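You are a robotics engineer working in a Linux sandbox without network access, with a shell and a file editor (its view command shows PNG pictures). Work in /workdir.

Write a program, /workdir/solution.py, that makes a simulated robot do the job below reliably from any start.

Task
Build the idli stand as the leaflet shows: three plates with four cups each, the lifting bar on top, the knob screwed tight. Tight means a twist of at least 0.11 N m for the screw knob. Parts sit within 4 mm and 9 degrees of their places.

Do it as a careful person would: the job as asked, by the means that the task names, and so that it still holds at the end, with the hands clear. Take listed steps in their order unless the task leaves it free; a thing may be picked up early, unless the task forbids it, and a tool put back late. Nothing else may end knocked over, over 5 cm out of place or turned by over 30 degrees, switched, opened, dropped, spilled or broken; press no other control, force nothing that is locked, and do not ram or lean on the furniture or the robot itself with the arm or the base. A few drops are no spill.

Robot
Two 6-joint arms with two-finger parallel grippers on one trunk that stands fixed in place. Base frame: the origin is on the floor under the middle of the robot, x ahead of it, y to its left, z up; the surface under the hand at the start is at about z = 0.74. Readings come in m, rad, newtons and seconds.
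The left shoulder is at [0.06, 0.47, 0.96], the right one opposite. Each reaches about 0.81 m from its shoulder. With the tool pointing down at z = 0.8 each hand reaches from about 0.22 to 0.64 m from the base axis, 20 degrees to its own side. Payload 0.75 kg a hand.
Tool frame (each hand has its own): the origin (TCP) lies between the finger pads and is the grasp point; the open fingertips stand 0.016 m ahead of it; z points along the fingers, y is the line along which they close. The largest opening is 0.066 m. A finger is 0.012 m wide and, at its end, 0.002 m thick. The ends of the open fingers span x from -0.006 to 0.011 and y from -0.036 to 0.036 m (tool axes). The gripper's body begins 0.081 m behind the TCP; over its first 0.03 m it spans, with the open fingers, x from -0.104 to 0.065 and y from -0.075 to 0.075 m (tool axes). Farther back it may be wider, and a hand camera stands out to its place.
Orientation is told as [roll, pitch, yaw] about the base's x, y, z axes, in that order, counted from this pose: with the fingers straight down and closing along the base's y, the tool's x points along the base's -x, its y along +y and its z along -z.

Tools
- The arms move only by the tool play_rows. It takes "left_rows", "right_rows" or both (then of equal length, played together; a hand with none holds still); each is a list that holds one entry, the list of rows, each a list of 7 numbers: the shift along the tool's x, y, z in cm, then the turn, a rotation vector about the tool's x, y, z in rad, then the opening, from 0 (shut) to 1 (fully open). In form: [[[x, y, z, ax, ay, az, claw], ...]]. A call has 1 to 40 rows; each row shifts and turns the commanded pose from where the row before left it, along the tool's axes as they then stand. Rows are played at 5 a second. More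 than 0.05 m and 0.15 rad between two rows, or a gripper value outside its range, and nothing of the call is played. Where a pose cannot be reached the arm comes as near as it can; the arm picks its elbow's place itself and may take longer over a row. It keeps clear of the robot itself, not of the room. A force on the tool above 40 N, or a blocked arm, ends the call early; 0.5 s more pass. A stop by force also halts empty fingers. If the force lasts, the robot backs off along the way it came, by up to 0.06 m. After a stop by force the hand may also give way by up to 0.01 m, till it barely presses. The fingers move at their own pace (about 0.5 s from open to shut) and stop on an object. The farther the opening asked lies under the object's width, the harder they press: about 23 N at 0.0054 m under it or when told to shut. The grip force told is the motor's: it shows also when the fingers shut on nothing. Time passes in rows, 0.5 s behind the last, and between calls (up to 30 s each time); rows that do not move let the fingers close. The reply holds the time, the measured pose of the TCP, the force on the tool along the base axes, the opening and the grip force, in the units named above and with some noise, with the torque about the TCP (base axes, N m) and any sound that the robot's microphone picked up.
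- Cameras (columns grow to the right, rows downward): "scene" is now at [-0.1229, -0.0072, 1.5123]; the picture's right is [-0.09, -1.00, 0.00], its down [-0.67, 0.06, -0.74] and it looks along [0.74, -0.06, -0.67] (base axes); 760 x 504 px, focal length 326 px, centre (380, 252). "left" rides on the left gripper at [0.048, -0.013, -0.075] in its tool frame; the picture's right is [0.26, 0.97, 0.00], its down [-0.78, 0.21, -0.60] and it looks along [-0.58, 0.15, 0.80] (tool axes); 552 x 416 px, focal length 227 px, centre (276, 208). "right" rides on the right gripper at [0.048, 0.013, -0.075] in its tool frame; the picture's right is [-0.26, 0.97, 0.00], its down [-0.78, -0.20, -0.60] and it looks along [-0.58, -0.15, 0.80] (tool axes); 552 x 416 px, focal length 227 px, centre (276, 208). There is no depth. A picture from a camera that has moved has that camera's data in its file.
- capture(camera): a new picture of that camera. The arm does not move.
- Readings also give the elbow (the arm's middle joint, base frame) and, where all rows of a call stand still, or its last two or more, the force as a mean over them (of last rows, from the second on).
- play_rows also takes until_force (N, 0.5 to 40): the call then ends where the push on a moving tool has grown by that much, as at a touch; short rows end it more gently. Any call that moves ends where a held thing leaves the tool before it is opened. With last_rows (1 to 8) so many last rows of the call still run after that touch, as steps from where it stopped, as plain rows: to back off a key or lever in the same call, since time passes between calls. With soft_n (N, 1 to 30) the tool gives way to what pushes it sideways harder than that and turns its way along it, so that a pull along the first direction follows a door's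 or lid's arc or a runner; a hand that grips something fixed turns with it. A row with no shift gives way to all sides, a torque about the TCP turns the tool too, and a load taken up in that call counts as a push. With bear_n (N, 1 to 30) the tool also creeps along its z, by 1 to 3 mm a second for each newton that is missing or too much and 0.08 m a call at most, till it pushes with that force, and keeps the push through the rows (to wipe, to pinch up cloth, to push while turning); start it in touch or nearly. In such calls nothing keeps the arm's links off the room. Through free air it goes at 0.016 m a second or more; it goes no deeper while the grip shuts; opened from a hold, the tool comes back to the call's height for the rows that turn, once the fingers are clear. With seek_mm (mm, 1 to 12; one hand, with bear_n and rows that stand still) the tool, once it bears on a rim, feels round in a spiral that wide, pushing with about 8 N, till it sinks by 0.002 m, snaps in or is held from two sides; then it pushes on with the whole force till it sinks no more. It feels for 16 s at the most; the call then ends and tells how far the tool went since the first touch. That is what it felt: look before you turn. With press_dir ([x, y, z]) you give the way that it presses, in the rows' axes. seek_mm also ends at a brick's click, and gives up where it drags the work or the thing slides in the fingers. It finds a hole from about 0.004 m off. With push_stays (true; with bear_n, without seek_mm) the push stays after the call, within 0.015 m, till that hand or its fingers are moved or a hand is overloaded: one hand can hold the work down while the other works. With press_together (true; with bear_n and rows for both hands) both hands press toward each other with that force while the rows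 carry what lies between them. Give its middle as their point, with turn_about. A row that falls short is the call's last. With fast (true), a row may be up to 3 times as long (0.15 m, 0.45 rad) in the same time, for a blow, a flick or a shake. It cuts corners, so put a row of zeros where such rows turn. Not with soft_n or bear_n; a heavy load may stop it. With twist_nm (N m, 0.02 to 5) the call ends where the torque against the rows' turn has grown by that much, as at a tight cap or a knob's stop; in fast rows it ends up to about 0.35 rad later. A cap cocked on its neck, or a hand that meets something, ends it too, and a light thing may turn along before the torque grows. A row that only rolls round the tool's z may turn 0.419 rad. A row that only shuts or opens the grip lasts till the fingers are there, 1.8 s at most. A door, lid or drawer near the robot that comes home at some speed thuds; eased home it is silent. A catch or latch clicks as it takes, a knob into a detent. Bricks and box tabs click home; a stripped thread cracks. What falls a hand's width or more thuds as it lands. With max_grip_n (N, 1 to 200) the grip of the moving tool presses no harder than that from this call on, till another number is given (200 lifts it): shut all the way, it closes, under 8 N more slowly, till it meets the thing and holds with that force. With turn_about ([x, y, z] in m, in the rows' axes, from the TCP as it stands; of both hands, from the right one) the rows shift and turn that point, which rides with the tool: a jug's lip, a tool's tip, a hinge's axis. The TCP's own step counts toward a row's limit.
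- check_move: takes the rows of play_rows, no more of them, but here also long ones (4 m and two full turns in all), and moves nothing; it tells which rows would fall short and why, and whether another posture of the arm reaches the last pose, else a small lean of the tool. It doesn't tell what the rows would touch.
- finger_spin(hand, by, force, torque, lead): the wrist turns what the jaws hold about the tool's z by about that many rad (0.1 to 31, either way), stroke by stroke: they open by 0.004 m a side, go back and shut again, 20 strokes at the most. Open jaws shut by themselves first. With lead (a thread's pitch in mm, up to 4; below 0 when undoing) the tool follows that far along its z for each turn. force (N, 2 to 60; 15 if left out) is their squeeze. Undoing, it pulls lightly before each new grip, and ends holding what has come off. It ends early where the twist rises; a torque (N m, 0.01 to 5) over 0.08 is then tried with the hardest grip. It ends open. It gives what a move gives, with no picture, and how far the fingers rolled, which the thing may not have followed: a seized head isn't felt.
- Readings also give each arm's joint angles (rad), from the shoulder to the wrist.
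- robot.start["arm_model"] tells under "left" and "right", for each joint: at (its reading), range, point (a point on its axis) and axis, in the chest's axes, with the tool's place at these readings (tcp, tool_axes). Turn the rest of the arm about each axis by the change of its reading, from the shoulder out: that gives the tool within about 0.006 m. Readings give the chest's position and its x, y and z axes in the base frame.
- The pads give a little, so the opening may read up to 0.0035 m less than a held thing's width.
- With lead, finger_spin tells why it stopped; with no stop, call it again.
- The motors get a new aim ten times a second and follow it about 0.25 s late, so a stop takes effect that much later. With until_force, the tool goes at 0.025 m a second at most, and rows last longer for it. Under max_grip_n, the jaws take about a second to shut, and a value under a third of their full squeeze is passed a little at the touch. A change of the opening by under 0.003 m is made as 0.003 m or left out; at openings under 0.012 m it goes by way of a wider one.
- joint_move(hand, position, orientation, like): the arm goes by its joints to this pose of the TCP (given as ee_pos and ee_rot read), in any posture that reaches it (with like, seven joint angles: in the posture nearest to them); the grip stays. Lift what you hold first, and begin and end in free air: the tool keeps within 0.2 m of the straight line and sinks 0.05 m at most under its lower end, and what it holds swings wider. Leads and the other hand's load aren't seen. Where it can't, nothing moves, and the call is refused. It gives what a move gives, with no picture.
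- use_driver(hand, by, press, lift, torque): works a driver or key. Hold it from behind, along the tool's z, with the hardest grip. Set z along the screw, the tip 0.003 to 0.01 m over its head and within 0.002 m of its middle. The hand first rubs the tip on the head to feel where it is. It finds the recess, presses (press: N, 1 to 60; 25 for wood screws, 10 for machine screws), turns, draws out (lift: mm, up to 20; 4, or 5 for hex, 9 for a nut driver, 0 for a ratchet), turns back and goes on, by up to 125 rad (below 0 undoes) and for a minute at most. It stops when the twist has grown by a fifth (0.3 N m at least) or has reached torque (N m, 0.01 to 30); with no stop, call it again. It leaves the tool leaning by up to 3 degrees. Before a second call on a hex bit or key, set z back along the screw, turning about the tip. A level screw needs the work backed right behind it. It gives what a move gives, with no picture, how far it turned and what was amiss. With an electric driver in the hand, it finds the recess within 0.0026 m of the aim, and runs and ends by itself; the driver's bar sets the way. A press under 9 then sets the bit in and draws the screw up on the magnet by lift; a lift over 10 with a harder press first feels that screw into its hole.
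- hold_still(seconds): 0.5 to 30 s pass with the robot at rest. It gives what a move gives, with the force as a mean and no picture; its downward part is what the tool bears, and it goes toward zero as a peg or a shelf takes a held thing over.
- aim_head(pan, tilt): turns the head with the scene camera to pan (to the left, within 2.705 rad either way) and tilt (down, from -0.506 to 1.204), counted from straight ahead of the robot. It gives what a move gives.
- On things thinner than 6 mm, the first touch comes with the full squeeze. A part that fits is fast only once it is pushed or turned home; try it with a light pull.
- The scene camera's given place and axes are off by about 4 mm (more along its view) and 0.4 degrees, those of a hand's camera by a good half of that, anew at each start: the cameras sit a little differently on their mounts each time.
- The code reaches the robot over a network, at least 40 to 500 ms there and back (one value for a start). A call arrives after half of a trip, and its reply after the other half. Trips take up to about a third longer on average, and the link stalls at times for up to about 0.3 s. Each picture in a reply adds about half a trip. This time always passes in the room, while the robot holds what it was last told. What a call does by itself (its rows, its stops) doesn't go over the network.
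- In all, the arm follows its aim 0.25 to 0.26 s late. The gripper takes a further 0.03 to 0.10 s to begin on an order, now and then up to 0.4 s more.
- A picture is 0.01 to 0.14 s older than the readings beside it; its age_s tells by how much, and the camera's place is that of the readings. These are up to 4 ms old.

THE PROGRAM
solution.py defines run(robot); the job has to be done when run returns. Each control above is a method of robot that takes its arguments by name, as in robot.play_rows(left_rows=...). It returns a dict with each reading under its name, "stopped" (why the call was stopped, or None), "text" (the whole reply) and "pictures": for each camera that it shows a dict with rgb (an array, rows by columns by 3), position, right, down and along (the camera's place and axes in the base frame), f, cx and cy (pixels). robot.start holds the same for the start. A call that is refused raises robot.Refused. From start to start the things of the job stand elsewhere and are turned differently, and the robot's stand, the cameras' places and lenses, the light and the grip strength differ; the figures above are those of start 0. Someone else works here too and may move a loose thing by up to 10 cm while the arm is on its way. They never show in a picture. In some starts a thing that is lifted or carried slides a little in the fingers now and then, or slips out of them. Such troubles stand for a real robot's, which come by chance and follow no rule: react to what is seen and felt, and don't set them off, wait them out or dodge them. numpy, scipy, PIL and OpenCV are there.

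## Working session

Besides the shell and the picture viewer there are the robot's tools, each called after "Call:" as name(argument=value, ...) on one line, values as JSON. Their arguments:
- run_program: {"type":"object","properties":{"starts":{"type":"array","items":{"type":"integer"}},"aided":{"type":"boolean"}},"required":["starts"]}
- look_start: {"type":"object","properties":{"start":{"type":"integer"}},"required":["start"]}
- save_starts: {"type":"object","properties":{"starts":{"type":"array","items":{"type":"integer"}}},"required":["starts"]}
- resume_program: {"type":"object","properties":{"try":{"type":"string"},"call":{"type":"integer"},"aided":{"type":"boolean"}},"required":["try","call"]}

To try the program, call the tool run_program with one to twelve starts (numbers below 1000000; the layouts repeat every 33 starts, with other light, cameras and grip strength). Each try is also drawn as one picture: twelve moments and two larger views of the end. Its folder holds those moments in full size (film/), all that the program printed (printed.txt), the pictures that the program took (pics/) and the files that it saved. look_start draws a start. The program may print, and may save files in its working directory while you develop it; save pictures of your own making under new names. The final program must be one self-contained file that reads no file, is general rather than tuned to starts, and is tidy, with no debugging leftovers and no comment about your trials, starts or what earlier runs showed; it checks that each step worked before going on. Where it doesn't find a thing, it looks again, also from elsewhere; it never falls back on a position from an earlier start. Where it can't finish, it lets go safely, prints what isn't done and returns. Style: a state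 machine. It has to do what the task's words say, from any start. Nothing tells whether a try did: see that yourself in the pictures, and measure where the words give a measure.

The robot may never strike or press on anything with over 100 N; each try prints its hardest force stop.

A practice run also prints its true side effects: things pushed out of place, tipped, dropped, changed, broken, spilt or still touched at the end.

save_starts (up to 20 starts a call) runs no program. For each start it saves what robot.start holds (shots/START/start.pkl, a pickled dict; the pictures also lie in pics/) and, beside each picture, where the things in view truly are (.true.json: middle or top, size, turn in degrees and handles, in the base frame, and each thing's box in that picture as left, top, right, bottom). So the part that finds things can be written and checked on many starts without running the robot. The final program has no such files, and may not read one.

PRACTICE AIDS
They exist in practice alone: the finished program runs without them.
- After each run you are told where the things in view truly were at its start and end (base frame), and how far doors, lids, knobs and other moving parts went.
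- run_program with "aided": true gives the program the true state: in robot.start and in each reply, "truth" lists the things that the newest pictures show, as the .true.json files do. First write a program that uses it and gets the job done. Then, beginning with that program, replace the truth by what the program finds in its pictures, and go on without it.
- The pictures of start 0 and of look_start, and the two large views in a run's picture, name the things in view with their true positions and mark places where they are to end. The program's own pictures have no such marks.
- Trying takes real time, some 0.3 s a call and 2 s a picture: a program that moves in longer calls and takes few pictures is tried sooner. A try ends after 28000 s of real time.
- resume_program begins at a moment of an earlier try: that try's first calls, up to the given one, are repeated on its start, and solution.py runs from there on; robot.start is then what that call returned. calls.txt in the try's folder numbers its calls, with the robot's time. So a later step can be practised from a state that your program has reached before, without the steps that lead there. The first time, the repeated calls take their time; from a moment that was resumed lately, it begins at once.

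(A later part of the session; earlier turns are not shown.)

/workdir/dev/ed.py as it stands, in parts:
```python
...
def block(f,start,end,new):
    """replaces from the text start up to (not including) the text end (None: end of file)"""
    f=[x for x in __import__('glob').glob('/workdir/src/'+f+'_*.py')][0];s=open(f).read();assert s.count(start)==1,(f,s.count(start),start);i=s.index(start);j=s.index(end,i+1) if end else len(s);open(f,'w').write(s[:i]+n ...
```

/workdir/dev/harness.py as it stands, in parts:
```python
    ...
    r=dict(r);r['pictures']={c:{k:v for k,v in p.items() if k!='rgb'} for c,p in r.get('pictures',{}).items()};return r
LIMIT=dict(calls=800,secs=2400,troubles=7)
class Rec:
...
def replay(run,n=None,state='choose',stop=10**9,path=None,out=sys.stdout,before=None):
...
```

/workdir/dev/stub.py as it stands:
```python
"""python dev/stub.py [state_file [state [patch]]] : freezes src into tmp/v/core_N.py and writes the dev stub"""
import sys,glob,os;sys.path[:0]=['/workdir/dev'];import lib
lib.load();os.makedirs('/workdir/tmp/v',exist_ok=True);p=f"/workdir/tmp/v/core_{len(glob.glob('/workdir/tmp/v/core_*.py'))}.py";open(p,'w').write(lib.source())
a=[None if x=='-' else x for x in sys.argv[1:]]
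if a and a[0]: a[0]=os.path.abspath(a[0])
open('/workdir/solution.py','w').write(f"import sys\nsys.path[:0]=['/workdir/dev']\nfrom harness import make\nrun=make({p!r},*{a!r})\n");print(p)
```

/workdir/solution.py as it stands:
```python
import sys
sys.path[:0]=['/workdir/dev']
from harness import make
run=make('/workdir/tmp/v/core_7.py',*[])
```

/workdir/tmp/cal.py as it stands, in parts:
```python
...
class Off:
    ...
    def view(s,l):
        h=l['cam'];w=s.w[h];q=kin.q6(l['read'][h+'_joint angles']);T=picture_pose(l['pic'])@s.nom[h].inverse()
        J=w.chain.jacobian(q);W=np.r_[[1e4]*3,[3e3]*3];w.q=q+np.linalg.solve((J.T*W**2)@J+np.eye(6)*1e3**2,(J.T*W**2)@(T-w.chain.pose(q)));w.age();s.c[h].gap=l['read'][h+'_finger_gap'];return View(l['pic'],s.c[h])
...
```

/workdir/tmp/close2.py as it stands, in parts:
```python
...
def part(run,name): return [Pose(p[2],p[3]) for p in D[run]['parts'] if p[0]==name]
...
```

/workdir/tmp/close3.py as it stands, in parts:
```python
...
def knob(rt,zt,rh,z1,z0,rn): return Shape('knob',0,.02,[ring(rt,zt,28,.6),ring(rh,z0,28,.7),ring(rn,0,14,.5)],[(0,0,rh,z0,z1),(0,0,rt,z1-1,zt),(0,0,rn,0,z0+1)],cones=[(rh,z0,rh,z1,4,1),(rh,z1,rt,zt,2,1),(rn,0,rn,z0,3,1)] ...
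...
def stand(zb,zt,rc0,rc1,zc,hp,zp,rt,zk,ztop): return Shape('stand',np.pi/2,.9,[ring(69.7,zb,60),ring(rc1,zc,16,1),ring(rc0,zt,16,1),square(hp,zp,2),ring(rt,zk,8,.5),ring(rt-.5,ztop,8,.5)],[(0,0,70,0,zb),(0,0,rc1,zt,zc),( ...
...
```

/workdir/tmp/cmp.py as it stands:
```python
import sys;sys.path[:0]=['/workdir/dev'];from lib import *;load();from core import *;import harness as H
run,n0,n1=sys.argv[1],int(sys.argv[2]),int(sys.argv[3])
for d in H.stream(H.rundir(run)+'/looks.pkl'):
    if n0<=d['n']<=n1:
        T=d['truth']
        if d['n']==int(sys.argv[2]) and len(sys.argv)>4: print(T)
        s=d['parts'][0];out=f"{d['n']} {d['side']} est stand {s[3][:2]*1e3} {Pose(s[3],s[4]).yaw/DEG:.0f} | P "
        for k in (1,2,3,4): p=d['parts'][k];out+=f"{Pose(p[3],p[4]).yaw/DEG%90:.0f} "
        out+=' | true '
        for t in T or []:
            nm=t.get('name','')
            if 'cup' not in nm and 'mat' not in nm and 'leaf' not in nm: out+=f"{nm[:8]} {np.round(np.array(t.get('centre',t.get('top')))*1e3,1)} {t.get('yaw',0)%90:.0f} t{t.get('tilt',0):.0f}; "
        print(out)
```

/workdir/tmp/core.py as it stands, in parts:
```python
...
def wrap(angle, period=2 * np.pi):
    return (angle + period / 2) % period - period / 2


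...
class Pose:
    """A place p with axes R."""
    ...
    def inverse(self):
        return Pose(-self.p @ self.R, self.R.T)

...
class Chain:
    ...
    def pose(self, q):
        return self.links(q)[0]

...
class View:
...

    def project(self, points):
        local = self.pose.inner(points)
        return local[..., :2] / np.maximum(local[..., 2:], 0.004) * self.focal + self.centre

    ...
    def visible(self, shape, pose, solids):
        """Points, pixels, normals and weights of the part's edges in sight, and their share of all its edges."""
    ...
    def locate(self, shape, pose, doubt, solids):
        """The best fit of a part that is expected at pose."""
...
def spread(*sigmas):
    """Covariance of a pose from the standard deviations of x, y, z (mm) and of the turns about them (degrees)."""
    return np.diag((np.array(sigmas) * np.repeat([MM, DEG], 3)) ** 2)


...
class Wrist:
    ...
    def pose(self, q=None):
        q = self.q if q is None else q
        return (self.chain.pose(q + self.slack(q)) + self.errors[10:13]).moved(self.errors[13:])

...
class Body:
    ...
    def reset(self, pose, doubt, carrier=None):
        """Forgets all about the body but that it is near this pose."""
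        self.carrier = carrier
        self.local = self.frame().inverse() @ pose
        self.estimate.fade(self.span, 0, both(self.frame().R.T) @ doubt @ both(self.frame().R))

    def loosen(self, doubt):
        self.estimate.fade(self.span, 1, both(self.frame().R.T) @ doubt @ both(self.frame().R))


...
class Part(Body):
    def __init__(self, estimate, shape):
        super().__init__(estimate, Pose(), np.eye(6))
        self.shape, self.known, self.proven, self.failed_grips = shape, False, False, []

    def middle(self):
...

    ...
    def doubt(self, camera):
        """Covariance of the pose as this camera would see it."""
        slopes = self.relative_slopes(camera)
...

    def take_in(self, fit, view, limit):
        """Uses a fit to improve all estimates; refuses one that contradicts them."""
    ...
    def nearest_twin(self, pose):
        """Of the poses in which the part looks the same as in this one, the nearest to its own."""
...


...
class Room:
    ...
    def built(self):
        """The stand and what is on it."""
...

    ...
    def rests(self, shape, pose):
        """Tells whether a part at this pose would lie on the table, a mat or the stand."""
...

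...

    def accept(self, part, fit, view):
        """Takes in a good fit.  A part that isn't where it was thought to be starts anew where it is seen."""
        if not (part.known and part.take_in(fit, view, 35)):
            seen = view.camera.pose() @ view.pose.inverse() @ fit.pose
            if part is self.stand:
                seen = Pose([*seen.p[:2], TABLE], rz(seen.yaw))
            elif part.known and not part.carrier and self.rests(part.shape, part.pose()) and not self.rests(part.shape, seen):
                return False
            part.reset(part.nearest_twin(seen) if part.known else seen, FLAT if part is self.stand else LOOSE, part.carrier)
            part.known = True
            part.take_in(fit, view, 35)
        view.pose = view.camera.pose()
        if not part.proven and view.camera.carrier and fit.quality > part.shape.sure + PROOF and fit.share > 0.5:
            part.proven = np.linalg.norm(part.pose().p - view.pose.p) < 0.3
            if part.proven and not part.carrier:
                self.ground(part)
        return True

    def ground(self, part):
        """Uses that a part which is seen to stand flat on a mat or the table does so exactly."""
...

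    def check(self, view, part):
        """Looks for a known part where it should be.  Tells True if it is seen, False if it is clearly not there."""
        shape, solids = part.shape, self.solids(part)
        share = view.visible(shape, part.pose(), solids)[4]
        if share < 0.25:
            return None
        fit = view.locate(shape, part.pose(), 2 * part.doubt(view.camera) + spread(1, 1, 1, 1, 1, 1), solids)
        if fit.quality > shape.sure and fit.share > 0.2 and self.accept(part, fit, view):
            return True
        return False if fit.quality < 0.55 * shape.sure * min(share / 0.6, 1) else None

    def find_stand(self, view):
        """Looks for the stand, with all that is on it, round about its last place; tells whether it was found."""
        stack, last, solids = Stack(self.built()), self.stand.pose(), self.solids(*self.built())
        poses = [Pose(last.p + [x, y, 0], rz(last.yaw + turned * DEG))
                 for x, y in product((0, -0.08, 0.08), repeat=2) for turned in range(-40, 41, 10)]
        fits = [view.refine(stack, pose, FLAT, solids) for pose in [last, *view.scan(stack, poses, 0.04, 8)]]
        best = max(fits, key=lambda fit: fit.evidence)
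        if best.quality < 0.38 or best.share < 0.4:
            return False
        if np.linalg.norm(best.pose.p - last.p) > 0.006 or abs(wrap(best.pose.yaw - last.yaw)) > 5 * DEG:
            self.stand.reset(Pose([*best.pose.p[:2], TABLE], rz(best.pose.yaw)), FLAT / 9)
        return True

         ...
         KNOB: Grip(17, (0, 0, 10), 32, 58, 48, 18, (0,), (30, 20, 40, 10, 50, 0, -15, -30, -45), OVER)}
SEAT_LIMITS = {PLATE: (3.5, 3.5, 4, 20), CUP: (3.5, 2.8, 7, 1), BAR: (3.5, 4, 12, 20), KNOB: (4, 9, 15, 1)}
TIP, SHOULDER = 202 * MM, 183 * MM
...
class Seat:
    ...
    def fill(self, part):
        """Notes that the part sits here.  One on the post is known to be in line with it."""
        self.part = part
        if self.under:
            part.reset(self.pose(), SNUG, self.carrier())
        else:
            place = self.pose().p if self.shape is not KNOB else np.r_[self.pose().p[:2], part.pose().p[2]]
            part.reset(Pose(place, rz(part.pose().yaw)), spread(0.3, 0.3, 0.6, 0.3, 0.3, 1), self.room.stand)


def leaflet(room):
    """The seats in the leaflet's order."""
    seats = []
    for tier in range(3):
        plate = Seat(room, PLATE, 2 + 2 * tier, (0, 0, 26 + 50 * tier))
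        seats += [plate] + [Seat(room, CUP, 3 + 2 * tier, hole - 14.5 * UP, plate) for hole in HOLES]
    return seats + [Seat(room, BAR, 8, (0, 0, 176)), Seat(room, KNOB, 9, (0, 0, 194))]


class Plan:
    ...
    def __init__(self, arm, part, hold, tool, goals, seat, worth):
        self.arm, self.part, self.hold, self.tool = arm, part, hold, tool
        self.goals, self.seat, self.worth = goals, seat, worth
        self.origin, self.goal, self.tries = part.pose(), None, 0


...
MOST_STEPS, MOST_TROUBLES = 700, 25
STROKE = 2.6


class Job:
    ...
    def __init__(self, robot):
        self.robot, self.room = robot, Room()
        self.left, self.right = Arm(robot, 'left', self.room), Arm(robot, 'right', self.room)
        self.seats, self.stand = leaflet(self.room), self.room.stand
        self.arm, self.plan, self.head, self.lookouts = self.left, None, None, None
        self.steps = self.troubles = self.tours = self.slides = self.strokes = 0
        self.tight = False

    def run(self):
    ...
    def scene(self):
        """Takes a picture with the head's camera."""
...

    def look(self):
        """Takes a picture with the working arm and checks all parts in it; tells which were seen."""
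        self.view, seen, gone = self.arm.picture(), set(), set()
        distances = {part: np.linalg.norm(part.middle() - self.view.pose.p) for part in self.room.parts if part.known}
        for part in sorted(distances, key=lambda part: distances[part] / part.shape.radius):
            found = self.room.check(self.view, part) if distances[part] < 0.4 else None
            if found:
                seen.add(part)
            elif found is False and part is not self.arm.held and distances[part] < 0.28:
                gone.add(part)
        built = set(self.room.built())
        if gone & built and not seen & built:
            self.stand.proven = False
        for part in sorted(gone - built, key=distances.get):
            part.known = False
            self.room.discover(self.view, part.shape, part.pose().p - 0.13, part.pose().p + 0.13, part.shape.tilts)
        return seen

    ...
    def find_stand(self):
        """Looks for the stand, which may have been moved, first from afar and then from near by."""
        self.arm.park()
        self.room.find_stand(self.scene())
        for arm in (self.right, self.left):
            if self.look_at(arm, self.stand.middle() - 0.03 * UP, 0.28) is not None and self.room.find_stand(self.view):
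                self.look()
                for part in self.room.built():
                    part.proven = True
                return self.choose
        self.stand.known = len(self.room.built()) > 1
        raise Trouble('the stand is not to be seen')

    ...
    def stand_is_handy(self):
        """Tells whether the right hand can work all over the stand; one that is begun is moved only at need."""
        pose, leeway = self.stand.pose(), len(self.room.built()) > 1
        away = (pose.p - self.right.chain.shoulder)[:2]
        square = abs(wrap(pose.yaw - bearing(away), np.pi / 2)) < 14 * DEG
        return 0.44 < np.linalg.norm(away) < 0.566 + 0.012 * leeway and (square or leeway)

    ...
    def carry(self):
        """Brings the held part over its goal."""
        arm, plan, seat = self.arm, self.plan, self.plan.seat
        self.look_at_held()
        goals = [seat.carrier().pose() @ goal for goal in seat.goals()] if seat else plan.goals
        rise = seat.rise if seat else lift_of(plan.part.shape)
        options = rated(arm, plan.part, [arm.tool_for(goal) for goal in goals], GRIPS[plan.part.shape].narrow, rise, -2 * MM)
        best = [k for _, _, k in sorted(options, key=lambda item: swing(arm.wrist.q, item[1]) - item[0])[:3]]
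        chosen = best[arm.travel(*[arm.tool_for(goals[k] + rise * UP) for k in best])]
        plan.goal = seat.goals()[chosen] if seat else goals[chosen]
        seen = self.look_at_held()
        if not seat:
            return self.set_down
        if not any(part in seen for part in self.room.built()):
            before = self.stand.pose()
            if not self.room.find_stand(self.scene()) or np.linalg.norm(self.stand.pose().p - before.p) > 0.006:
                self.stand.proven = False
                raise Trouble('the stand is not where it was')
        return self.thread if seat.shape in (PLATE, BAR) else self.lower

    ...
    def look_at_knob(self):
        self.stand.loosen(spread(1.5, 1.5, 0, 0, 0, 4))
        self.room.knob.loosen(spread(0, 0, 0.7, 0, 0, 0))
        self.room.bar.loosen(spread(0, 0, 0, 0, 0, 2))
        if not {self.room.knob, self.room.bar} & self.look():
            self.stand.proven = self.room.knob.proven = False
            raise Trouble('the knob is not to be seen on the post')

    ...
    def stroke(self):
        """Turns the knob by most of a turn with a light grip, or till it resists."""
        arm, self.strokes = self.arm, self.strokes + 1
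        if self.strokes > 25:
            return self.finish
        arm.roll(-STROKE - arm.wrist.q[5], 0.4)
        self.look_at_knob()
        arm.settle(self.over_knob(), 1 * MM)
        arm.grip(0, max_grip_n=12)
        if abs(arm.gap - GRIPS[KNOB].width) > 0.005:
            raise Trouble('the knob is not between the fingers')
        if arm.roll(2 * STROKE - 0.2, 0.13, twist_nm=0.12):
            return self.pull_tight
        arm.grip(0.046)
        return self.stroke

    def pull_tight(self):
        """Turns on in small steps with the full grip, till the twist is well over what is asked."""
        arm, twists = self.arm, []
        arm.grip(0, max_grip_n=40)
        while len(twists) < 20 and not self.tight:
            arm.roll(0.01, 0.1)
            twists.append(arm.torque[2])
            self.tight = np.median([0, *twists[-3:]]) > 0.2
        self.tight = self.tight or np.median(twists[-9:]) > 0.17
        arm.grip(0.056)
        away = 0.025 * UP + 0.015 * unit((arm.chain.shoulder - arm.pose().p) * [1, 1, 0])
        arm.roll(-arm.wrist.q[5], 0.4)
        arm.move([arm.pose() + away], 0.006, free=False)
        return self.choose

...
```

```bash
cd /workdir; for s in 3 4 6 7; do echo == $s; grep RAISED runs/018_start$s/log.txt | cut -c1-140; grep -c "scene" runs/018_start$s/calls.txt; grep scene runs/018_start$s/calls.txt | cut -c1-60; done; cat tmp/fs.py; cat tmp/kn.py
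```

```text
== 3
 356   1024 thread RAISED Trouble('the bore does not pass the shoulder of the post')
0
== 4
 161    387 carry RAISED Trouble('the stand is not where it was')
 166    397 carry RAISED Trouble('the plate is not held as it was')
 183    436 fetch RAISED Trouble('the plate is not where it was')
 388    912 verify RAISED Trouble('the knob does not sit right')
0
== 6
 106    278 carry RAISED Trouble('the cup is not held as it was')
 108    278 carry RAISED Trouble('the cup is not held as it was')
 122    314 fetch RAISED Trouble('the right arm was stopped: stopped in row 5 (right hand): the held thing left the tool; the commanded pose
 219    571 carry RAISED Trouble('the cup is not held as it was')
 240    634 carry RAISED Trouble('the cup is not held as it was')
 242    634 carry RAISED Trouble('the cup is not held as it was')
0
== 7
 176    479 carry RAISED Trouble('the stand is not where it was')
 275    751 carry RAISED Trouble('the stand is not where it was')
0
import sys,io;sys.path[:0]=['/workdir/dev'];import harness as H,numpy as np,cv2;from lib import overlay,tile
ims=[]
def fix(C,job):
    old=C.Room.find_stand
    def f(room,view):
        st=C.Stack(room.built());last=room.stand.pose();sol=room.solids(*room.built());fit=view.refine(st,last,C.FLAT,sol);r=old(room,view)
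        print(run,'last q %.2f share %.2f'%(fit.quality,fit.share),(fit.pose-last)[[0,1,5]]*[1e3,1e3,57],'->',r,(room.stand.pose()-last)[[0,1,5]]*[1e3,1e3,57])
        if len(ims)<6:
            u=view.visible(st,last,sol)[1];c=u.mean(0).astype(int);ims.append(overlay(view,[(u[::2],(0,0,255))],3,(c[0]-45,c[1]-75,c[0]+45,c[1]+45)))
        return r
    C.Room.find_stand=f
for run in('018_start4','018_start7','018_start3','018_start6'):
    T=H.tape(run);L=open(H.rundir(run)+'/log.txt').read().split('\n');last=None
    for l in L:
        if 'fetch -> carry' in l:
            n=int(l.split()[0]);s=[k for k in range(n,n+7) if T[k][0]=='capture' and T[k][1]['camera']=='scene']
            if s: H.replay(run,n,'carry',s[0],out=io.StringIO(),before=fix)
tile(ims,'/workdir/tmp/a.png')
import sys;sys.path[:0]=['/workdir/dev'];import harness as H,numpy as np
run,n0=sys.argv[1],int(sys.argv[2])
for n,name,k,r in H.stream(H.rundir(run)+'/tape.pkl'):
    if n<n0 or isinstance(r,str) or name=='capture': continue
    t={x['name'].split()[-1]:x for x in r.get('truth') or []}
    print(n,'q5 %.3f'%r['right_joint angles'][6],'T',r['right_wrist_torque'][2],'grip',r['right_grip_force'],r['right_finger_gap'],'Fz',r['right_ft_force'][2],[(a,t[a]['yaw'],t[a]['centre'][2]) for a in('stand','bar','knob','plate') if a in t],'STOP' if r['stopped'] else '')
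    if 'knob' in t and n==n0: print(t['knob'])
```

```bash
cd /workdir; for s in 3 4 6 7; do echo == $s; grep -A30 "stroke -> pull_tight" runs/018_start$s/log.txt | grep "roll\|pull\|inspect" | cut -c1-110 | head -24; done
```

```text
== 3
 456   1302 stroke -> pull_tight cpu 0.7 knob z 189.0 stand [ 0.341 -0.018  0.74 ] 163.6 tight False
 458   1305       roll 0.01 q5 1.698 T [ 0.25 -0.02 -0.08] F [-2.3 -2.2 -2.7] gap 0.0304 None
 459   1306       roll 0.01 q5 1.700 T [-0.11  0.09  0.05] F [2.4 4.5 7.9] gap 0.0304 None
 460   1307       roll 0.01 q5 1.707 T [ 0.23 -0.16  0.1 ] F [-3.  -4.  -7.4] gap 0.0304 None
 461   1308       roll 0.01 q5 1.714 T [-0.18  0.14  0.14] F [2.6 4.6 7.5] gap 0.0304 None
 462   1309       roll 0.01 q5 1.718 T [ 0.06 -0.1   0.14] F [-0.4 -1.2  1.5] gap 0.0304 None
 463   1310       roll 0.01 q5 1.734 T [ 0.16 -0.03  0.18] F [-1.7 -3.3 -2.5] gap 0.0304 None
 464   1312       roll 0.01 q5 1.737 T [-0.06 -0.03  0.15] F [0.5 1.2 0.6] gap 0.0304 None
 465   1313       roll 0.01 q5 1.746 T [-0.06 -0.03  0.22] F [1.  0.1 1.3] gap 0.0304 None
 466   1314       roll 0.01 q5 1.758 T [0.17 0.01 0.21] F [-1.5 -2.6 -2.8] gap 0.0304 None
 467   1315       roll 0.01 q5 1.765 T [-0.03 -0.03  0.25] F [0.2 0.9 0.8] gap 0.0304 None
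 470   1321 pull_tight -> choose cpu 0.1 knob z 189.0 stand [ 0.341 -0.018  0.74 ] 163.6 tight True
 470   1321 choose -> inspect cpu 0.0 
 473   1326 inspect -> finish cpu 0.6 knob z 187.2 stand [ 0.342 -0.017  0.74 ] 164.3 tight True
== 4
 473   1106 stroke -> pull_tight cpu 0.6 knob z 189.8 stand [ 0.33  -0.005  0.74 ] -123.2 tight False
 475   1108       roll 0.01 q5 0.690 T [-0.32  0.07 -0.02] F [2.8 5.7 5.8] gap 0.0301 None
 476   1108       roll 0.01 q5 0.690 T [0.31 0.04 0.14] F [-1.4 -3.7  0.1] gap 0.0301 None
 477   1109       roll 0.01 q5 0.704 T [0.34 0.01 0.13] F [-2.5 -3.3  0.1] gap 0.0301 None
 478   1110       roll 0.01 q5 0.708 T [-0.17 -0.12  0.14] F [0.7 0.2 0.2] gap 0.0301 None
 479   1111       roll 0.01 q5 0.721 T [0.29 0.03 0.19] F [-3.4 -4.5  0. ] gap 0.0301 None
 480   1112       roll 0.01 q5 0.725 T [-0.2   0.14  0.21] F [3.1 3.8 5.5] gap 0.0301 None
 481   1112       roll 0.01 q5 0.736 T [ 0.13 -0.07  0.19] F [-3.  -4.1 -0.9] gap 0.0301 None
 482   1113       roll 0.01 q5 0.748 T [-0.31  0.08  0.17] F [4.5 6.8 9.2] gap 0.0301 None
 483   1114       roll 0.01 q5 0.758 T [ 0.21 -0.16  0.15] F [-3.9 -5.4 -2.6] gap 0.0301 None
 484   1115       roll 0.01 q5 0.769 T [-0.28  0.13  0.2 ] F [3.1 4.3 8.3] gap 0.0301 None
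 485   1116       roll 0.01 q5 0.780 T [ 0.23 -0.15  0.18] F [-2.7 -5.4 -1. ] gap 0.0301 None
 486   1116       roll 0.01 q5 0.790 T [-0.26  0.11  0.2 ] F [3.2 5.2 8.4] gap 0.0301 None
 487   1117       roll 0.01 q5 0.799 T [-0.29  0.11  0.21] F [3.1 4.8 9.9] gap 0.0301 None
 488   1118       roll 0.01 q5 0.808 T [ 0.22 -0.16  0.2 ] F [-3.7 -5.6 -1. ] gap 0.0301 None
 489   1119       roll 0.01 q5 0.818 T [0.12 0.1  0.2 ] F [-1.6 -1.1  0.1] gap 0.0301 None
 490   1120       roll 0.01 q5 0.826 T [-0.33 -0.06  0.22] F [2.3 2.5 2.4] gap 0.0301 None
 491   1120       roll 0.01 q5 0.834 T [ 0.22 -0.15  0.22] F [-3.6 -5.9 -0.7] gap 0.0301 None
 494   1125 pull_tight -> choose cpu 0.1 knob z 189.8 stand [ 0.33  -0.005  0.74 ] -123.2 tight True
 494   1125 choose -> inspect cpu 0.0 
 497   1129 inspect -> finish cpu 0.6 knob z 187.6 stand [ 0.33  -0.004  0.74 ] -123.4 tight True
== 6
 473   1216 stroke -> pull_tight cpu 0.6 knob z 188.6 stand [ 0.415 -0.066  0.74 ] -42.1 tight False
 475   1218       roll 0.01 q5 0.685 T [ 0.29 -0.23  0.01] F [-4.8 -6.9 -6.9] gap 0.03 None
 476   1219       roll 0.01 q5 0.685 T [ 0.2  -0.08  0.1 ] F [-3.6 -4.3 -4.1] gap 0.03 None
 477   1220       roll 0.01 q5 0.688 T [0.26 0.   0.21] F [-3.3 -4.  -5. ] gap 0.03 None
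 478   1221       roll 0.01 q5 0.701 T [ 0.28 -0.09  0.16] F [-4.1 -5.7 -4.7] gap 0.03 None
 479   1222       roll 0.01 q5 0.706 T [0.31 0.05 0.14] F [ 1.1 -0.1  0.9] gap 0.03 None
 480   1223       roll 0.01 q5 0.718 T [ 0.29 -0.19  0.21] F [-5.6 -5.9 -7.9] gap 0.03 None
 481   1224       roll 0.01 q5 0.729 T [-0.33  0.14  0.2 ] F [5.9 5.5 8.6] gap 0.03 None
 482   1225       roll 0.01 q5 0.742 T [ 0.08 -0.02  0.2 ] F [ 0.7 -0.8  2.2] gap 0.03 None
 483   1226       roll 0.01 q5 0.746 T [0.09 0.06 0.21] F [0.5 0.5 1. ] gap 0.03 None
 484   1227       roll 0.01 q5 0.757 T [-0.32  0.16  0.18] F [6.4 5.5 7.3] gap 0.0303 None
 485   1228       roll 0.01 q5 0.768 T [ 0.14 -0.07  0.23] F [-0.6 -2.4 -1.2] gap 0.03 None
 486   1229       roll 0.01 q5 0.781 T [0.21 0.08 0.23] F [1.3 0.8 0. ] gap 0.03 None
 489   1234 pull_tight -> choose cpu 0.1 knob z 188.6 stand [ 0.415 -0.066  0.74 ] -42.1 tight True
 489   1234 choose -> inspect cpu 0.0 
 492   1238 inspect -> finish cpu 0.5 knob z 187.8 stand [ 0.415 -0.067  0.74 ] -42.0 tight True
== 7
 453   1231 stroke -> pull_tight cpu 0.6 knob z 188.7 stand [ 0.353 -0.088  0.74 ] 139.4 tight False
 455   1233       roll 0.01 q5 0.432 T [0.13 0.09 0.06] F [ 1.8  0.8 -0.4] gap 0.0309 None
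 456   1234       roll 0.01 q5 0.432 T [0.17 0.14 0.09] F [ 0.5 -0.3  0.5] gap 0.0309 None
 457   1235       roll 0.01 q5 0.439 T [0.24 0.06 0.17] F [1.  1.1 0.1] gap 0.0309 None
 458   1236       roll 0.01 q5 0.450 T [0.23 0.17 0.16] F [ 0.1 -0.6  0.8] gap 0.0309 None
 459   1237       roll 0.01 q5 0.458 T [0.25 0.14 0.19] F [ 1.2  0.4 -0.8] gap 0.0309 None
 460   1238       roll 0.01 q5 0.468 T [0.26 0.13 0.19] F [ 0.3 -0.1  0. ] gap 0.0309 None
 461   1239       roll 0.01 q5 0.483 T [0.26 0.11 0.19] F [ 0.7 -0.9  0.4] gap 0.0309 None
 462   1240       roll 0.01 q5 0.486 T [ 0.2  -0.17  0.2 ] F [-1.4 -2.5 -0.2] gap 0.0309 None
 463   1241       roll 0.01 q5 0.497 T [-0.16  0.22  0.18] F [3.2 3.1 6.3] gap 0.0309 None
 464   1242       roll 0.01 q5 0.507 T [ 0.25 -0.14  0.21] F [-1.1 -1.9 -0.2] gap 0.0309 None
 465   1243       roll 0.01 q5 0.521 T [0.19 0.24 0.17] F [ 0.6  1.4 -0.7] gap 0.0309 None
 466   1244       roll 0.01 q5 0.527 T [0.26 0.14 0.19] F [0.8 0.7 0.6] gap 0.0309 None
 467   1245       roll 0.01 q5 0.537 T [-0.17  0.22  0.21] F [3.  3.2 6.4] gap 0.0309 None
 468   1246       roll 0.01 q5 0.545 T [ 0.29 -0.17  0.22] F [-2.1 -2.2 -0.6] gap 0.0309 None
 469   1247       roll 0.01 q5 0.560 T [0.2  0.19 0.2 ] F [ 1.6  1.4 -0.6] gap 0.0309 None
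 472   1252 pull_tight -> choose cpu 0.1 knob z 188.7 stand [ 0.353 -0.088  0.74 ] 139.4 tight True
 472   1252 choose -> inspect cpu 0.0 
 475   1257 inspect -> finish cpu 0.6 knob z 187.7 stand [ 0.353 -0.087  0.74 ] 139.1 tight True
```

```bash
cd /workdir; python tmp/kn.py 018_start7 425 | cut -c1-170 | awk 'NR>1' | tail -36; python tmp/kn.py 018_start4 470 | cut -c1-170 | tail -28 | awk 'NR%3==0'
```

```text
438 q5 -2.604 T 0.02 grip 10.7 0.0314 Fz -0.4 [('stand', -41.0, 0.841), ('bar', -41.0, 0.922), ('knob', 137.0, 0.943), ('plate', -40.0, 0.841)] 
439 q5 2.389 T 0.02 grip 9.6 0.0314 Fz 3.8 [('stand', -41.0, 0.841), ('bar', -41.0, 0.922), ('knob', -150.0, 0.942), ('plate', -40.0, 0.841)] 
440 q5 2.400 T 0.02 grip 0.2 0.0463 Fz 1.2 [('stand', -41.0, 0.841), ('bar', -41.0, 0.922), ('knob', -150.0, 0.942), ('plate', -40.0, 0.841)] 
441 q5 -2.590 T -0.01 grip 0.0 0.0463 Fz -0.7 [('stand', -41.0, 0.841), ('bar', -41.0, 0.922), ('knob', -150.0, 0.942), ('plate', -40.0, 0.841)] 
443 q5 -2.599 T -0.03 grip 9.8 0.0308 Fz 2.5 [('stand', -41.0, 0.841), ('bar', -41.0, 0.922), ('knob', -149.0, 0.942), ('plate', -40.0, 0.841)] 
444 q5 2.396 T 0.02 grip 9.8 0.0307 Fz -0.1 [('stand', -41.0, 0.841), ('bar', -41.0, 0.922), ('knob', -73.0, 0.941), ('plate', -40.0, 0.841)] 
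445 q5 2.403 T 0.04 grip 0.1 0.0456 Fz 1.1 [('stand', -41.0, 0.841), ('bar', -41.0, 0.922), ('knob', -73.0, 0.941), ('plate', -40.0, 0.841)] 
446 q5 -2.594 T -0.01 grip 0.0 0.0456 Fz 1.1 [('stand', -41.0, 0.841), ('bar', -41.0, 0.922), ('knob', -73.0, 0.941), ('plate', -40.0, 0.841)] 
448 q5 -2.587 T 0.02 grip 0.1 0.0456 Fz 0.4 [('stand', -41.0, 0.841), ('bar', -41.0, 0.922), ('knob', -73.0, 0.941), ('plate', -40.0, 0.841)] 
449 q5 -2.581 T 0.02 grip 0.1 0.0456 Fz 1.0 [('stand', -41.0, 0.841), ('bar', -41.0, 0.922), ('knob', -73.0, 0.941), ('plate', -40.0, 0.841)] 
450 q5 -2.590 T -0.01 grip 0.0 0.0456 Fz -2.0 [('stand', -41.0, 0.841), ('bar', -41.0, 0.922), ('knob', -73.0, 0.941), ('plate', -40.0, 0.841)] 
451 q5 -2.599 T -0.01 grip 0.0 0.0456 Fz 0.8 [('stand', -41.0, 0.841), ('bar', -41.0, 0.922), ('knob', -73.0, 0.941), ('plate', -40.0, 0.841)] 
452 q5 -2.602 T -0.02 grip 9.4 0.0314 Fz 0.2 [('stand', -41.0, 0.841), ('bar', -41.0, 0.922), ('knob', -73.0, 0.941), ('plate', -40.0, 0.841)] 
453 q5 0.433 T -0.13 grip 10.0 0.0315 Fz 0.0 [('stand', -41.0, 0.841), ('bar', -41.0, 0.922), ('knob', 115.0, 0.941), ('plate', -40.0, 0.841)] STOP
454 q5 0.431 T -0.06 grip 31.5 0.0309 Fz 0.5 [('stand', -41.0, 0.841), ('bar', -41.0, 0.922), ('knob', 115.0, 0.941), ('plate', -40.0, 0.841)] 
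455 q5 0.431 T 0.06 grip 31.6 0.0309 Fz -0.4 [('stand', -41.0, 0.841), ('bar', -41.0, 0.922), ('knob', 115.0, 0.941), ('plate', -40.0, 0.841)] 
456 q5 0.431 T 0.09 grip 31.6 0.0309 Fz 0.5 [('stand', -41.0, 0.841), ('bar', -41.0, 0.922), ('knob', 115.0, 0.941), ('plate', -40.0, 0.841)] 
457 q5 0.438 T 0.17 grip 31.5 0.0309 Fz 0.1 [('stand', -41.0, 0.841), ('bar', -41.0, 0.922), ('knob', 115.0, 0.941), ('plate', -40.0, 0.841)] 
458 q5 0.449 T 0.16 grip 31.7 0.0309 Fz 0.8 [('stand', -41.0, 0.841), ('bar', -41.0, 0.922), ('knob', 114.0, 0.941), ('plate', -40.0, 0.841)] 
459 q5 0.457 T 0.19 grip 31.2 0.0309 Fz -0.8 [('stand', -41.0, 0.841), ('bar', -41.0, 0.922), ('knob', 114.0, 0.941), ('plate', -40.0, 0.841)] 
460 q5 0.468 T 0.19 grip 31.3 0.0309 Fz 0.0 [('stand', -41.0, 0.841), ('bar', -41.0, 0.922), ('knob', 113.0, 0.941), ('plate', -40.0, 0.841)] 
461 q5 0.482 T 0.19 grip 30.9 0.0309 Fz 0.4 [('stand', -41.0, 0.841), ('bar', -41.0, 0.922), ('knob', 113.0, 0.941), ('plate', -40.0, 0.841)] 
462 q5 0.485 T 0.2 grip 31.3 0.0309 Fz -0.2 [('stand', -41.0, 0.841), ('bar', -41.0, 0.922), ('knob', 112.0, 0.941), ('plate', -40.0, 0.841)] 
463 q5 0.497 T 0.18 grip 30.9 0.0309 Fz 6.3 [('stand', -41.0, 0.841), ('bar', -41.0, 0.922), ('knob', 112.0, 0.941), ('plate', -40.0, 0.841)] 
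464 q5 0.506 T 0.21 grip 31.2 0.0309 Fz -0.2 [('stand', -41.0, 0.841), ('bar', -42.0, 0.922), ('knob', 111.0, 0.941), ('plate', -40.0, 0.841)] 
465 q5 0.520 T 0.17 grip 31.4 0.0309 Fz -0.7 [('stand', -41.0, 0.841), ('bar', -42.0, 0.922), ('knob', 110.0, 0.941), ('plate', -40.0, 0.841)] 
466 q5 0.527 T 0.19 grip 31.3 0.0309 Fz 0.6 [('stand', -41.0, 0.841), ('bar', -42.0, 0.922), ('knob', 110.0, 0.941), ('plate', -40.0, 0.841)] 
467 q5 0.538 T 0.21 grip 31.0 0.0309 Fz 6.4 [('stand', -41.0, 0.841), ('bar', -42.0, 0.922), ('knob', 110.0, 0.941), ('plate', -40.0, 0.841)] 
468 q5 0.546 T 0.22 grip 31.4 0.0309 Fz -0.6 [('stand', -41.0, 0.841), ('bar', -42.0, 0.922), ('knob', 109.0, 0.941), ('plate', -40.0, 0.841)] 
469 q5 0.559 T 0.2 grip 31.0 0.0309 Fz -0.6 [('stand', -41.0, 0.841), ('bar', -42.0, 0.922), ('knob', 108.0, 0.941), ('plate', -40.0, 0.841)] 
470 q5 0.576 T 0.03 grip 0.1 0.0559 Fz -0.2 [('stand', -41.0, 0.841), ('bar', -42.0, 0.922), ('knob', 108.0, 0.941), ('plate', -40.0, 0.841)] 
471 q5 0.007 T 0.01 grip 0.1 0.0559 Fz 0.2 [('stand', -41.0, 0.841), ('bar', -42.0, 0.922), ('knob', 108.0, 0.941), ('plate', -40.0, 0.841)] 
472 q5 -0.023 T 0.0 grip 0.0 0.0559 Fz 0.8 [('stand', -41.0, 0.841), ('bar', -42.0, 0.922), ('knob', 108.0, 0.941), ('plate', -40.0, 0.841)] 
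473 q5 -0.023 T -0.02 grip 0.1 0.0559 Fz 1.1 [('stand', -41.0, 0.841), ('bar', -42.0, 0.922), ('knob', 108.0, 0.941), ('plate', -40.0, 0.841)] 
474 q5 -1.056 T 0.09 grip 0.1 0.0559 Fz 0.7 [('stand', -41.0, 0.841), ('bar', -42.0, 0.922), ('knob', 108.0, 0.941), ('plate', -40.0, 0.841)] 
476 q5 0.073 T 0.0 grip 0.1 0.0559 Fz 1.2 [('stand', -41.0, 0.841), ('bar', -42.0, 0.922), ('knob', 108.0, 0.941), ('plate', -40.0, 0.841)] 
473 q5 0.702 T -0.12 grip 9.4 0.0307 Fz 5.7 [('stand', 150.0, 0.841), ('bar', 147.0, 0.922), ('knob', 119.0, 0.941), ('plate', -124.0, 0.841)] STOP
476 q5 0.691 T 0.14 grip 31.1 0.0301 Fz 0.1 [('stand', 150.0, 0.841), ('bar', 147.0, 0.922), ('knob', 119.0, 0.941), ('plate', -124.0, 0.841)] 
479 q5 0.721 T 0.19 grip 30.9 0.0301 Fz 0.0 [('stand', 150.0, 0.841), ('bar', 147.0, 0.922), ('knob', 118.0, 0.941), ('plate', -124.0, 0.841)] 
482 q5 0.747 T 0.17 grip 30.8 0.0301 Fz 9.2 [('stand', 150.0, 0.841), ('bar', 147.0, 0.922), ('knob', 116.0, 0.941), ('plate', -124.0, 0.841)] 
485 q5 0.778 T 0.18 grip 31.6 0.0301 Fz -1.0 [('stand', 150.0, 0.841), ('bar', 147.0, 0.922), ('knob', 115.0, 0.941), ('plate', -124.0, 0.841)] 
488 q5 0.806 T 0.2 grip 30.8 0.0301 Fz -1.0 [('stand', 150.0, 0.841), ('bar', 147.0, 0.922), ('knob', 113.0, 0.941), ('plate', -125.0, 0.841)] 
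491 q5 0.833 T 0.22 grip 31.3 0.0301 Fz -0.7 [('stand', 150.0, 0.841), ('bar', 147.0, 0.922), ('knob', 112.0, 0.941), ('plate', -125.0, 0.841)] 
494 q5 -0.026 T -0.02 grip 0.0 0.0563 Fz 0.9 [('stand', 150.0, 0.841), ('bar', 147.0, 0.922), ('knob', 112.0, 0.941), ('plate', -125.0, 0.841)] 
498 q5 0.016 T 0.0 grip 0.0 0.0563 Fz 1.6 [('stand', 150.0, 0.841), ('bar', 147.0, 0.922), ('knob', 112.0, 0.941), ('plate', -125.0, 0.841)] 
```

```bash
cd /workdir; timeout 550 python tmp/fs.py
```

```text
018_start4 last q 0.50 share 0.71 [-2.099 -0.998 -8.271] -> True [ -1.85   -1.149 -11.606]
end 80 wanted play_rows
018_start4 last q 0.28 share 0.81 [-1.322  2.451  0.944] -> False [0. 0. 0.]
carry: the stand is not where it was
end 162 wanted play_rows
018_start4 last q 0.39 share 0.79 [-0.906  1.361 -0.193] -> True [0. 0. 0.]
end 197 wanted play_rows
018_start4 last q 0.50 share 0.66 [-0.851  1.044  0.475] -> True [0. 0. 0.]
end 284 wanted play_rows
018_start7 last q 0.62 share 0.73 [-1.389 -0.204 -7.286] -> True [-1.389 -0.204 -7.286]
end 96 wanted play_rows
018_start7 last q 0.27 share 0.85 [-0.022  1.055  0.778] -> False [0. 0. 0.]
carry: the stand is not where it was
end 177 wanted play_rows
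018_start7 last q 0.47 share 0.84 [ 0.175  0.751 -0.485] -> True [0. 0. 0.]
end 200 wanted play_rows
018_start7 last q 0.21 share 0.69 [-0.735  0.812  0.07 ] -> False [0. 0. 0.]
carry: the stand is not where it was
end 276 wanted play_rows
018_start7 last q 0.49 share 0.72 [-0.391  0.976 -0.041] -> True [0. 0. 0.]
end 299 wanted play_rows
018_start3 last q 0.55 share 0.72 [-1.181 -0.303  1.694] -> True [0. 0. 0.]
end 88 wanted play_rows
018_start3 last q 0.49 share 0.84 [-0.048  0.334 -0.049] -> True [0. 0. 0.]
end 170 wanted play_rows
018_start3 last q 0.51 share 0.71 [-0.534  0.575 -0.453] -> True [0. 0. 0.]
end 250 wanted play_rows
018_start6 last q 0.61 share 0.77 [-0.843  0.335 -4.708] -> True [0. 0. 0.]
end 68 wanted play_rows
018_start6 last q 0.45 share 0.91 [-0.275  0.796 -0.81 ] -> True [0. 0. 0.]
end 186 wanted play_rows
018_start6 last q 0.48 share 0.80 [-1.592  0.799 -0.615] -> True [0. 0. 0.]
end 289 wanted play_rows
```

```bash
cd /workdir; cat > tmp/e1.py <<'E'
import sys;sys.path[:0]=['/workdir/dev'];from ed import *
sub('c',"""    def project(self, points):
""","""    def without_arms(self):
        \"\"\"This view less its large black areas, which are the robot's own arms.\"\"\"
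        black = cv2.morphologyEx(np.uint8(self.image.max(2) < 85), cv2.MORPH_OPEN, np.ones((7, 7)))
        self.free[cv2.dilate(black, np.ones((7, 7))) > 0] = 0
        return self

    def project(self, points):
""")
sub('h',"""self.room.find_stand(self.scene()) or np""","""self.room.find_stand(self.scene().without_arms()) or np""")
E
python tmp/e1.py; timeout 550 python tmp/fs.py | grep last
```

```text
018_start4 last q 0.50 share 0.71 [-2.099 -0.998 -8.271] -> True [ -1.85   -1.149 -11.606]
018_start4 last q 0.59 share 0.27 [-1.289  2.339  0.487] -> False [0. 0. 0.]
018_start4 last q 0.50 share 0.47 [-0.972  1.373 -0.381] -> True [0. 0. 0.]
018_start4 last q 0.50 share 0.51 [-0.719  1.339  0.697] -> True [0. 0. 0.]
018_start7 last q 0.61 share 0.73 [-1.648 -0.18  -7.301] -> True [-1.317 -0.223 -5.974]
018_start7 last q 0.50 share 0.55 [-0.353  1.159  0.567] -> True [0. 0. 0.]
018_start7 last q 0.47 share 0.84 [ 0.175  0.751 -0.485] -> True [0. 0. 0.]
018_start7 last q 0.46 share 0.45 [-0.867  1.006  0.495] -> True [0. 0. 0.]
018_start7 last q 0.49 share 0.72 [-0.42   0.96  -0.059] -> True [0. 0. 0.]
018_start3 last q 0.55 share 0.72 [-1.181 -0.303  1.694] -> True [0. 0. 0.]
018_start3 last q 0.48 share 0.78 [-0.053  0.41  -0.083] -> True [0. 0. 0.]
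018_start3 last q 0.51 share 0.57 [-0.5    0.825 -0.247] -> True [0. 0. 0.]
018_start6 last q 0.61 share 0.77 [-0.843  0.335 -4.708] -> True [0. 0. 0.]
018_start6 last q 0.42 share 0.86 [-0.31   0.804 -0.836] -> True [0. 0. 0.]
018_start6 last q 0.49 share 0.67 [-1.343  0.836 -0.562] -> True [0. 0. 0.]
```

View /workdir/tmp/a.png

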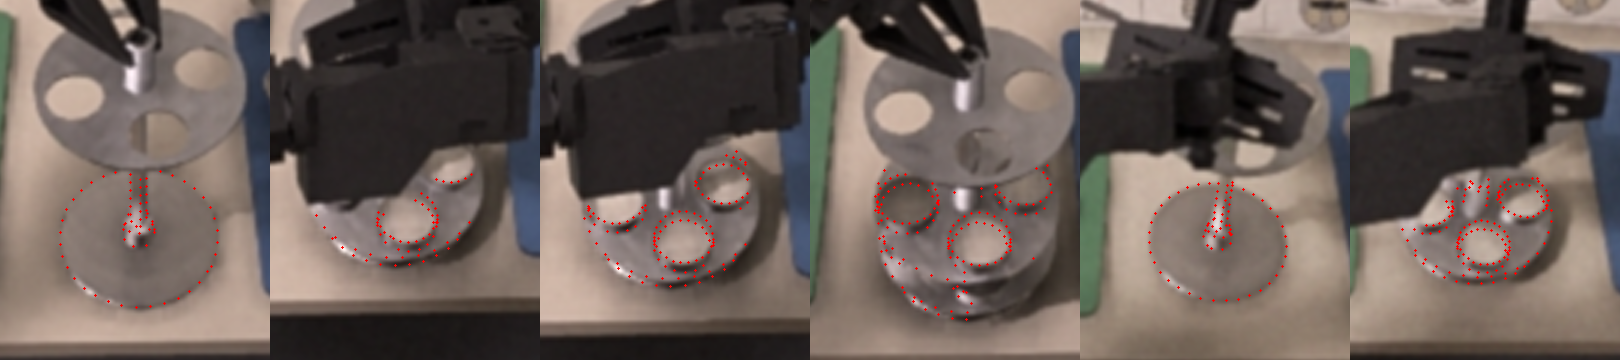

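```bash
cd /workdir; cat > tmp/e2.py <<'E'
import sys;sys.path[:0]=['/workdir/dev'];from ed import *
# --- seated parts are never reset by a single fit
sub('d',"self.shape, self.known, self.proven, self.failed_grips = shape, False, False, []",
        "self.shape, self.failed_grips = shape, []\n        self.known = self.proven = self.joined = False")
block('e',"    def accept(self, part, fit, view):","        if not part.proven and view.camera.carrier",'''    def accept(self, part, fit, view):
        """Takes in a good fit.  A single part that isn't where it was thought to be starts anew where it is seen."""
        if part.joined and not part.take_in(fit, view, 35):
            if fit.quality < part.shape.sure + PROOF or np.linalg.norm(part.middle() - view.pose.p) > 0.22:
                return False
            self.stand.loosen(spread(3, 3, 0, 0, 0, 4))
            if not part.take_in(fit, view, 25):
                return False
        elif not part.joined and not (part.known and part.take_in(fit, view, 35)):
            seen = view.camera.pose() @ view.pose.inverse() @ fit.pose
            if part is self.stand:
                seen = Pose([*seen.p[:2], TABLE], rz(seen.yaw))
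            elif part.known and not part.carrier and self.rests(part.shape, part.pose()) and not self.rests(part.shape, seen):
                return False
            part.reset(part.nearest_twin(seen) if part.known else seen, FLAT if part is self.stand else LOOSE, part.carrier)
            part.known = True
            part.take_in(fit, view, 35)
        view.pose = view.camera.pose()
''')
block('e',"    def check(self, view, part):","    def find_stand",'''    def check(self, view, part, expected):
        """Looks for a known part where it should be.  Tells True if it is seen, False if it is clearly not there.

        For an expected part, one that has just been handled, a faint outline in the right place will do.
        """
        shape, solids = part.shape, self.solids(part)
        share = view.visible(shape, part.pose(), solids)[4]
        if share < 0.25:
            return None
        fit = view.locate(shape, part.pose(), 2 * part.doubt(view.camera) + spread(1, 1, 1, 1, 1, 1), solids)
        if fit.quality > shape.sure and fit.share > 0.2 and self.accept(part, fit, view):
            return True
        in_place = expected and fit.share > 0.2 and np.linalg.norm(fit.pose.p - part.pose().p) < 0.004
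        if in_place and fit.quality > 0.74 * shape.sure and part.take_in(fit, view, 20):
            view.pose = view.camera.pose()
            return True
        return False if fit.quality < 0.55 * shape.sure * min(share / 0.6, 1) else None

''')
sub('e',"""        if best.quality < 0.38 or best.share < 0.4:
            return False
        if np.linalg.norm(best.pose.p - last.p) > 0.006 or abs(wrap(best.pose.yaw - last.yaw)) > 5 * DEG:
""","""        shift, turned = np.linalg.norm(best.pose.p - last.p), abs(wrap(best.pose.yaw - last.yaw))
        if best.quality < 0.35 or best.share < (0.2 if shift < 0.006 else 0.4):
            return False
        if shift > 0.006 or self.stand.joined and turned > 6 * DEG:
""")
sub('g',"""        self.part = part
        if self.under:""","""        self.part, part.joined, self.room.stand.joined = part, True, True
        if self.under:""")
sub('g',"KNOB: (4, 9, 15, 1)}","KNOB: (7, 11, 28, 1)}")
sub('g',"self.origin, self.goal, self.tries = part.pose(), None, 0","self.goal, self.tries = None, 0")
sub('h',"found = self.room.check(self.view, part) if distances[part] < 0.4 else None",
        "found = self.room.check(self.view, part, part is expected) if distances[part] < 0.4 else None")
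sub('h',"        distances = {part: np.linalg","        expected = self.plan.part if self.plan else self.seats[-1].part\n        distances = {part: np.linalg")
sub('h',"pose, leeway = self.stand.pose(), len(self.room.built()) > 1","pose, leeway = self.stand.pose(), self.stand.joined")
sub('h',"self.stand.known = len(self.room.built()) > 1","self.stand.known = self.stand.joined")
# --- knob
sub('h',"        self.tight = False\n","        self.tight, self.drags = False, [0.035]\n")
sub('h',"""        if abs(arm.gap - GRIPS[KNOB].width) > 0.005:
            raise""","""        if abs(arm.gap - GRIPS[KNOB].width) > 0.005:
            self.seats[-1].vacate()
            raise""")
sub('h',"""            return self.pull_tight
""","""            return self.pull_tight
        self.drags.append(arm.torque[2])
""")
sub('h',"""            twists.append(arm.torque[2])
            self.tight = np.median([0, *twists[-3:]]) > 0.2
        self.tight = self.tight or np.median(twists[-9:]) > 0.17
""","""            twists.append(arm.torque[2] - np.median(self.drags))
            self.tight = np.median([0, *twists[-3:]]) > 1.6 * TIGHT
        self.tight = self.tight or np.median(twists[-9:]) > 1.25 * TIGHT
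""")
sub('h',"while len(twists) < 20 and","while len(twists) < 25 and")
sub('h',"STROKE = 2.6\n","STROKE, TIGHT = 2.6, 0.11\n")
sub('h',"""            self.stand.proven = self.room.knob.proven = False
            raise""","""            self.stand.proven = False
            raise""")
sub('g','''

def leaflet(room):''','''
    def vacate(self):
        """Notes that the part does not sit here after all, and has to be looked for."""
        self.part.reset(self.part.pose(), LOOSE)
        self.part.known = self.part.joined = False
        self.part = None


def leaflet(room):''')
E
python tmp/e2.py
python dev/stub.py
```

```text
/workdir/tmp/v/core_8.py
```

```bash
cd /workdir; sed -i 's/LIMIT=dict(calls=800,secs=2400,troubles=7)/LIMIT=dict(calls=850,secs=4200,troubles=8)/' dev/harness.py; timeout 300 python - <<'E'
import sys,io;sys.path[:0]=['/workdir/dev'];import harness as H
C,job=H.replay('018_start3',None,stop=60,out=io.StringIO())
print(sum(p.known for p in job.room.parts))
E
```

```text
fetch: the fingers have closed to 56 mm on the stand
end 45 wanted play_rows
18
```

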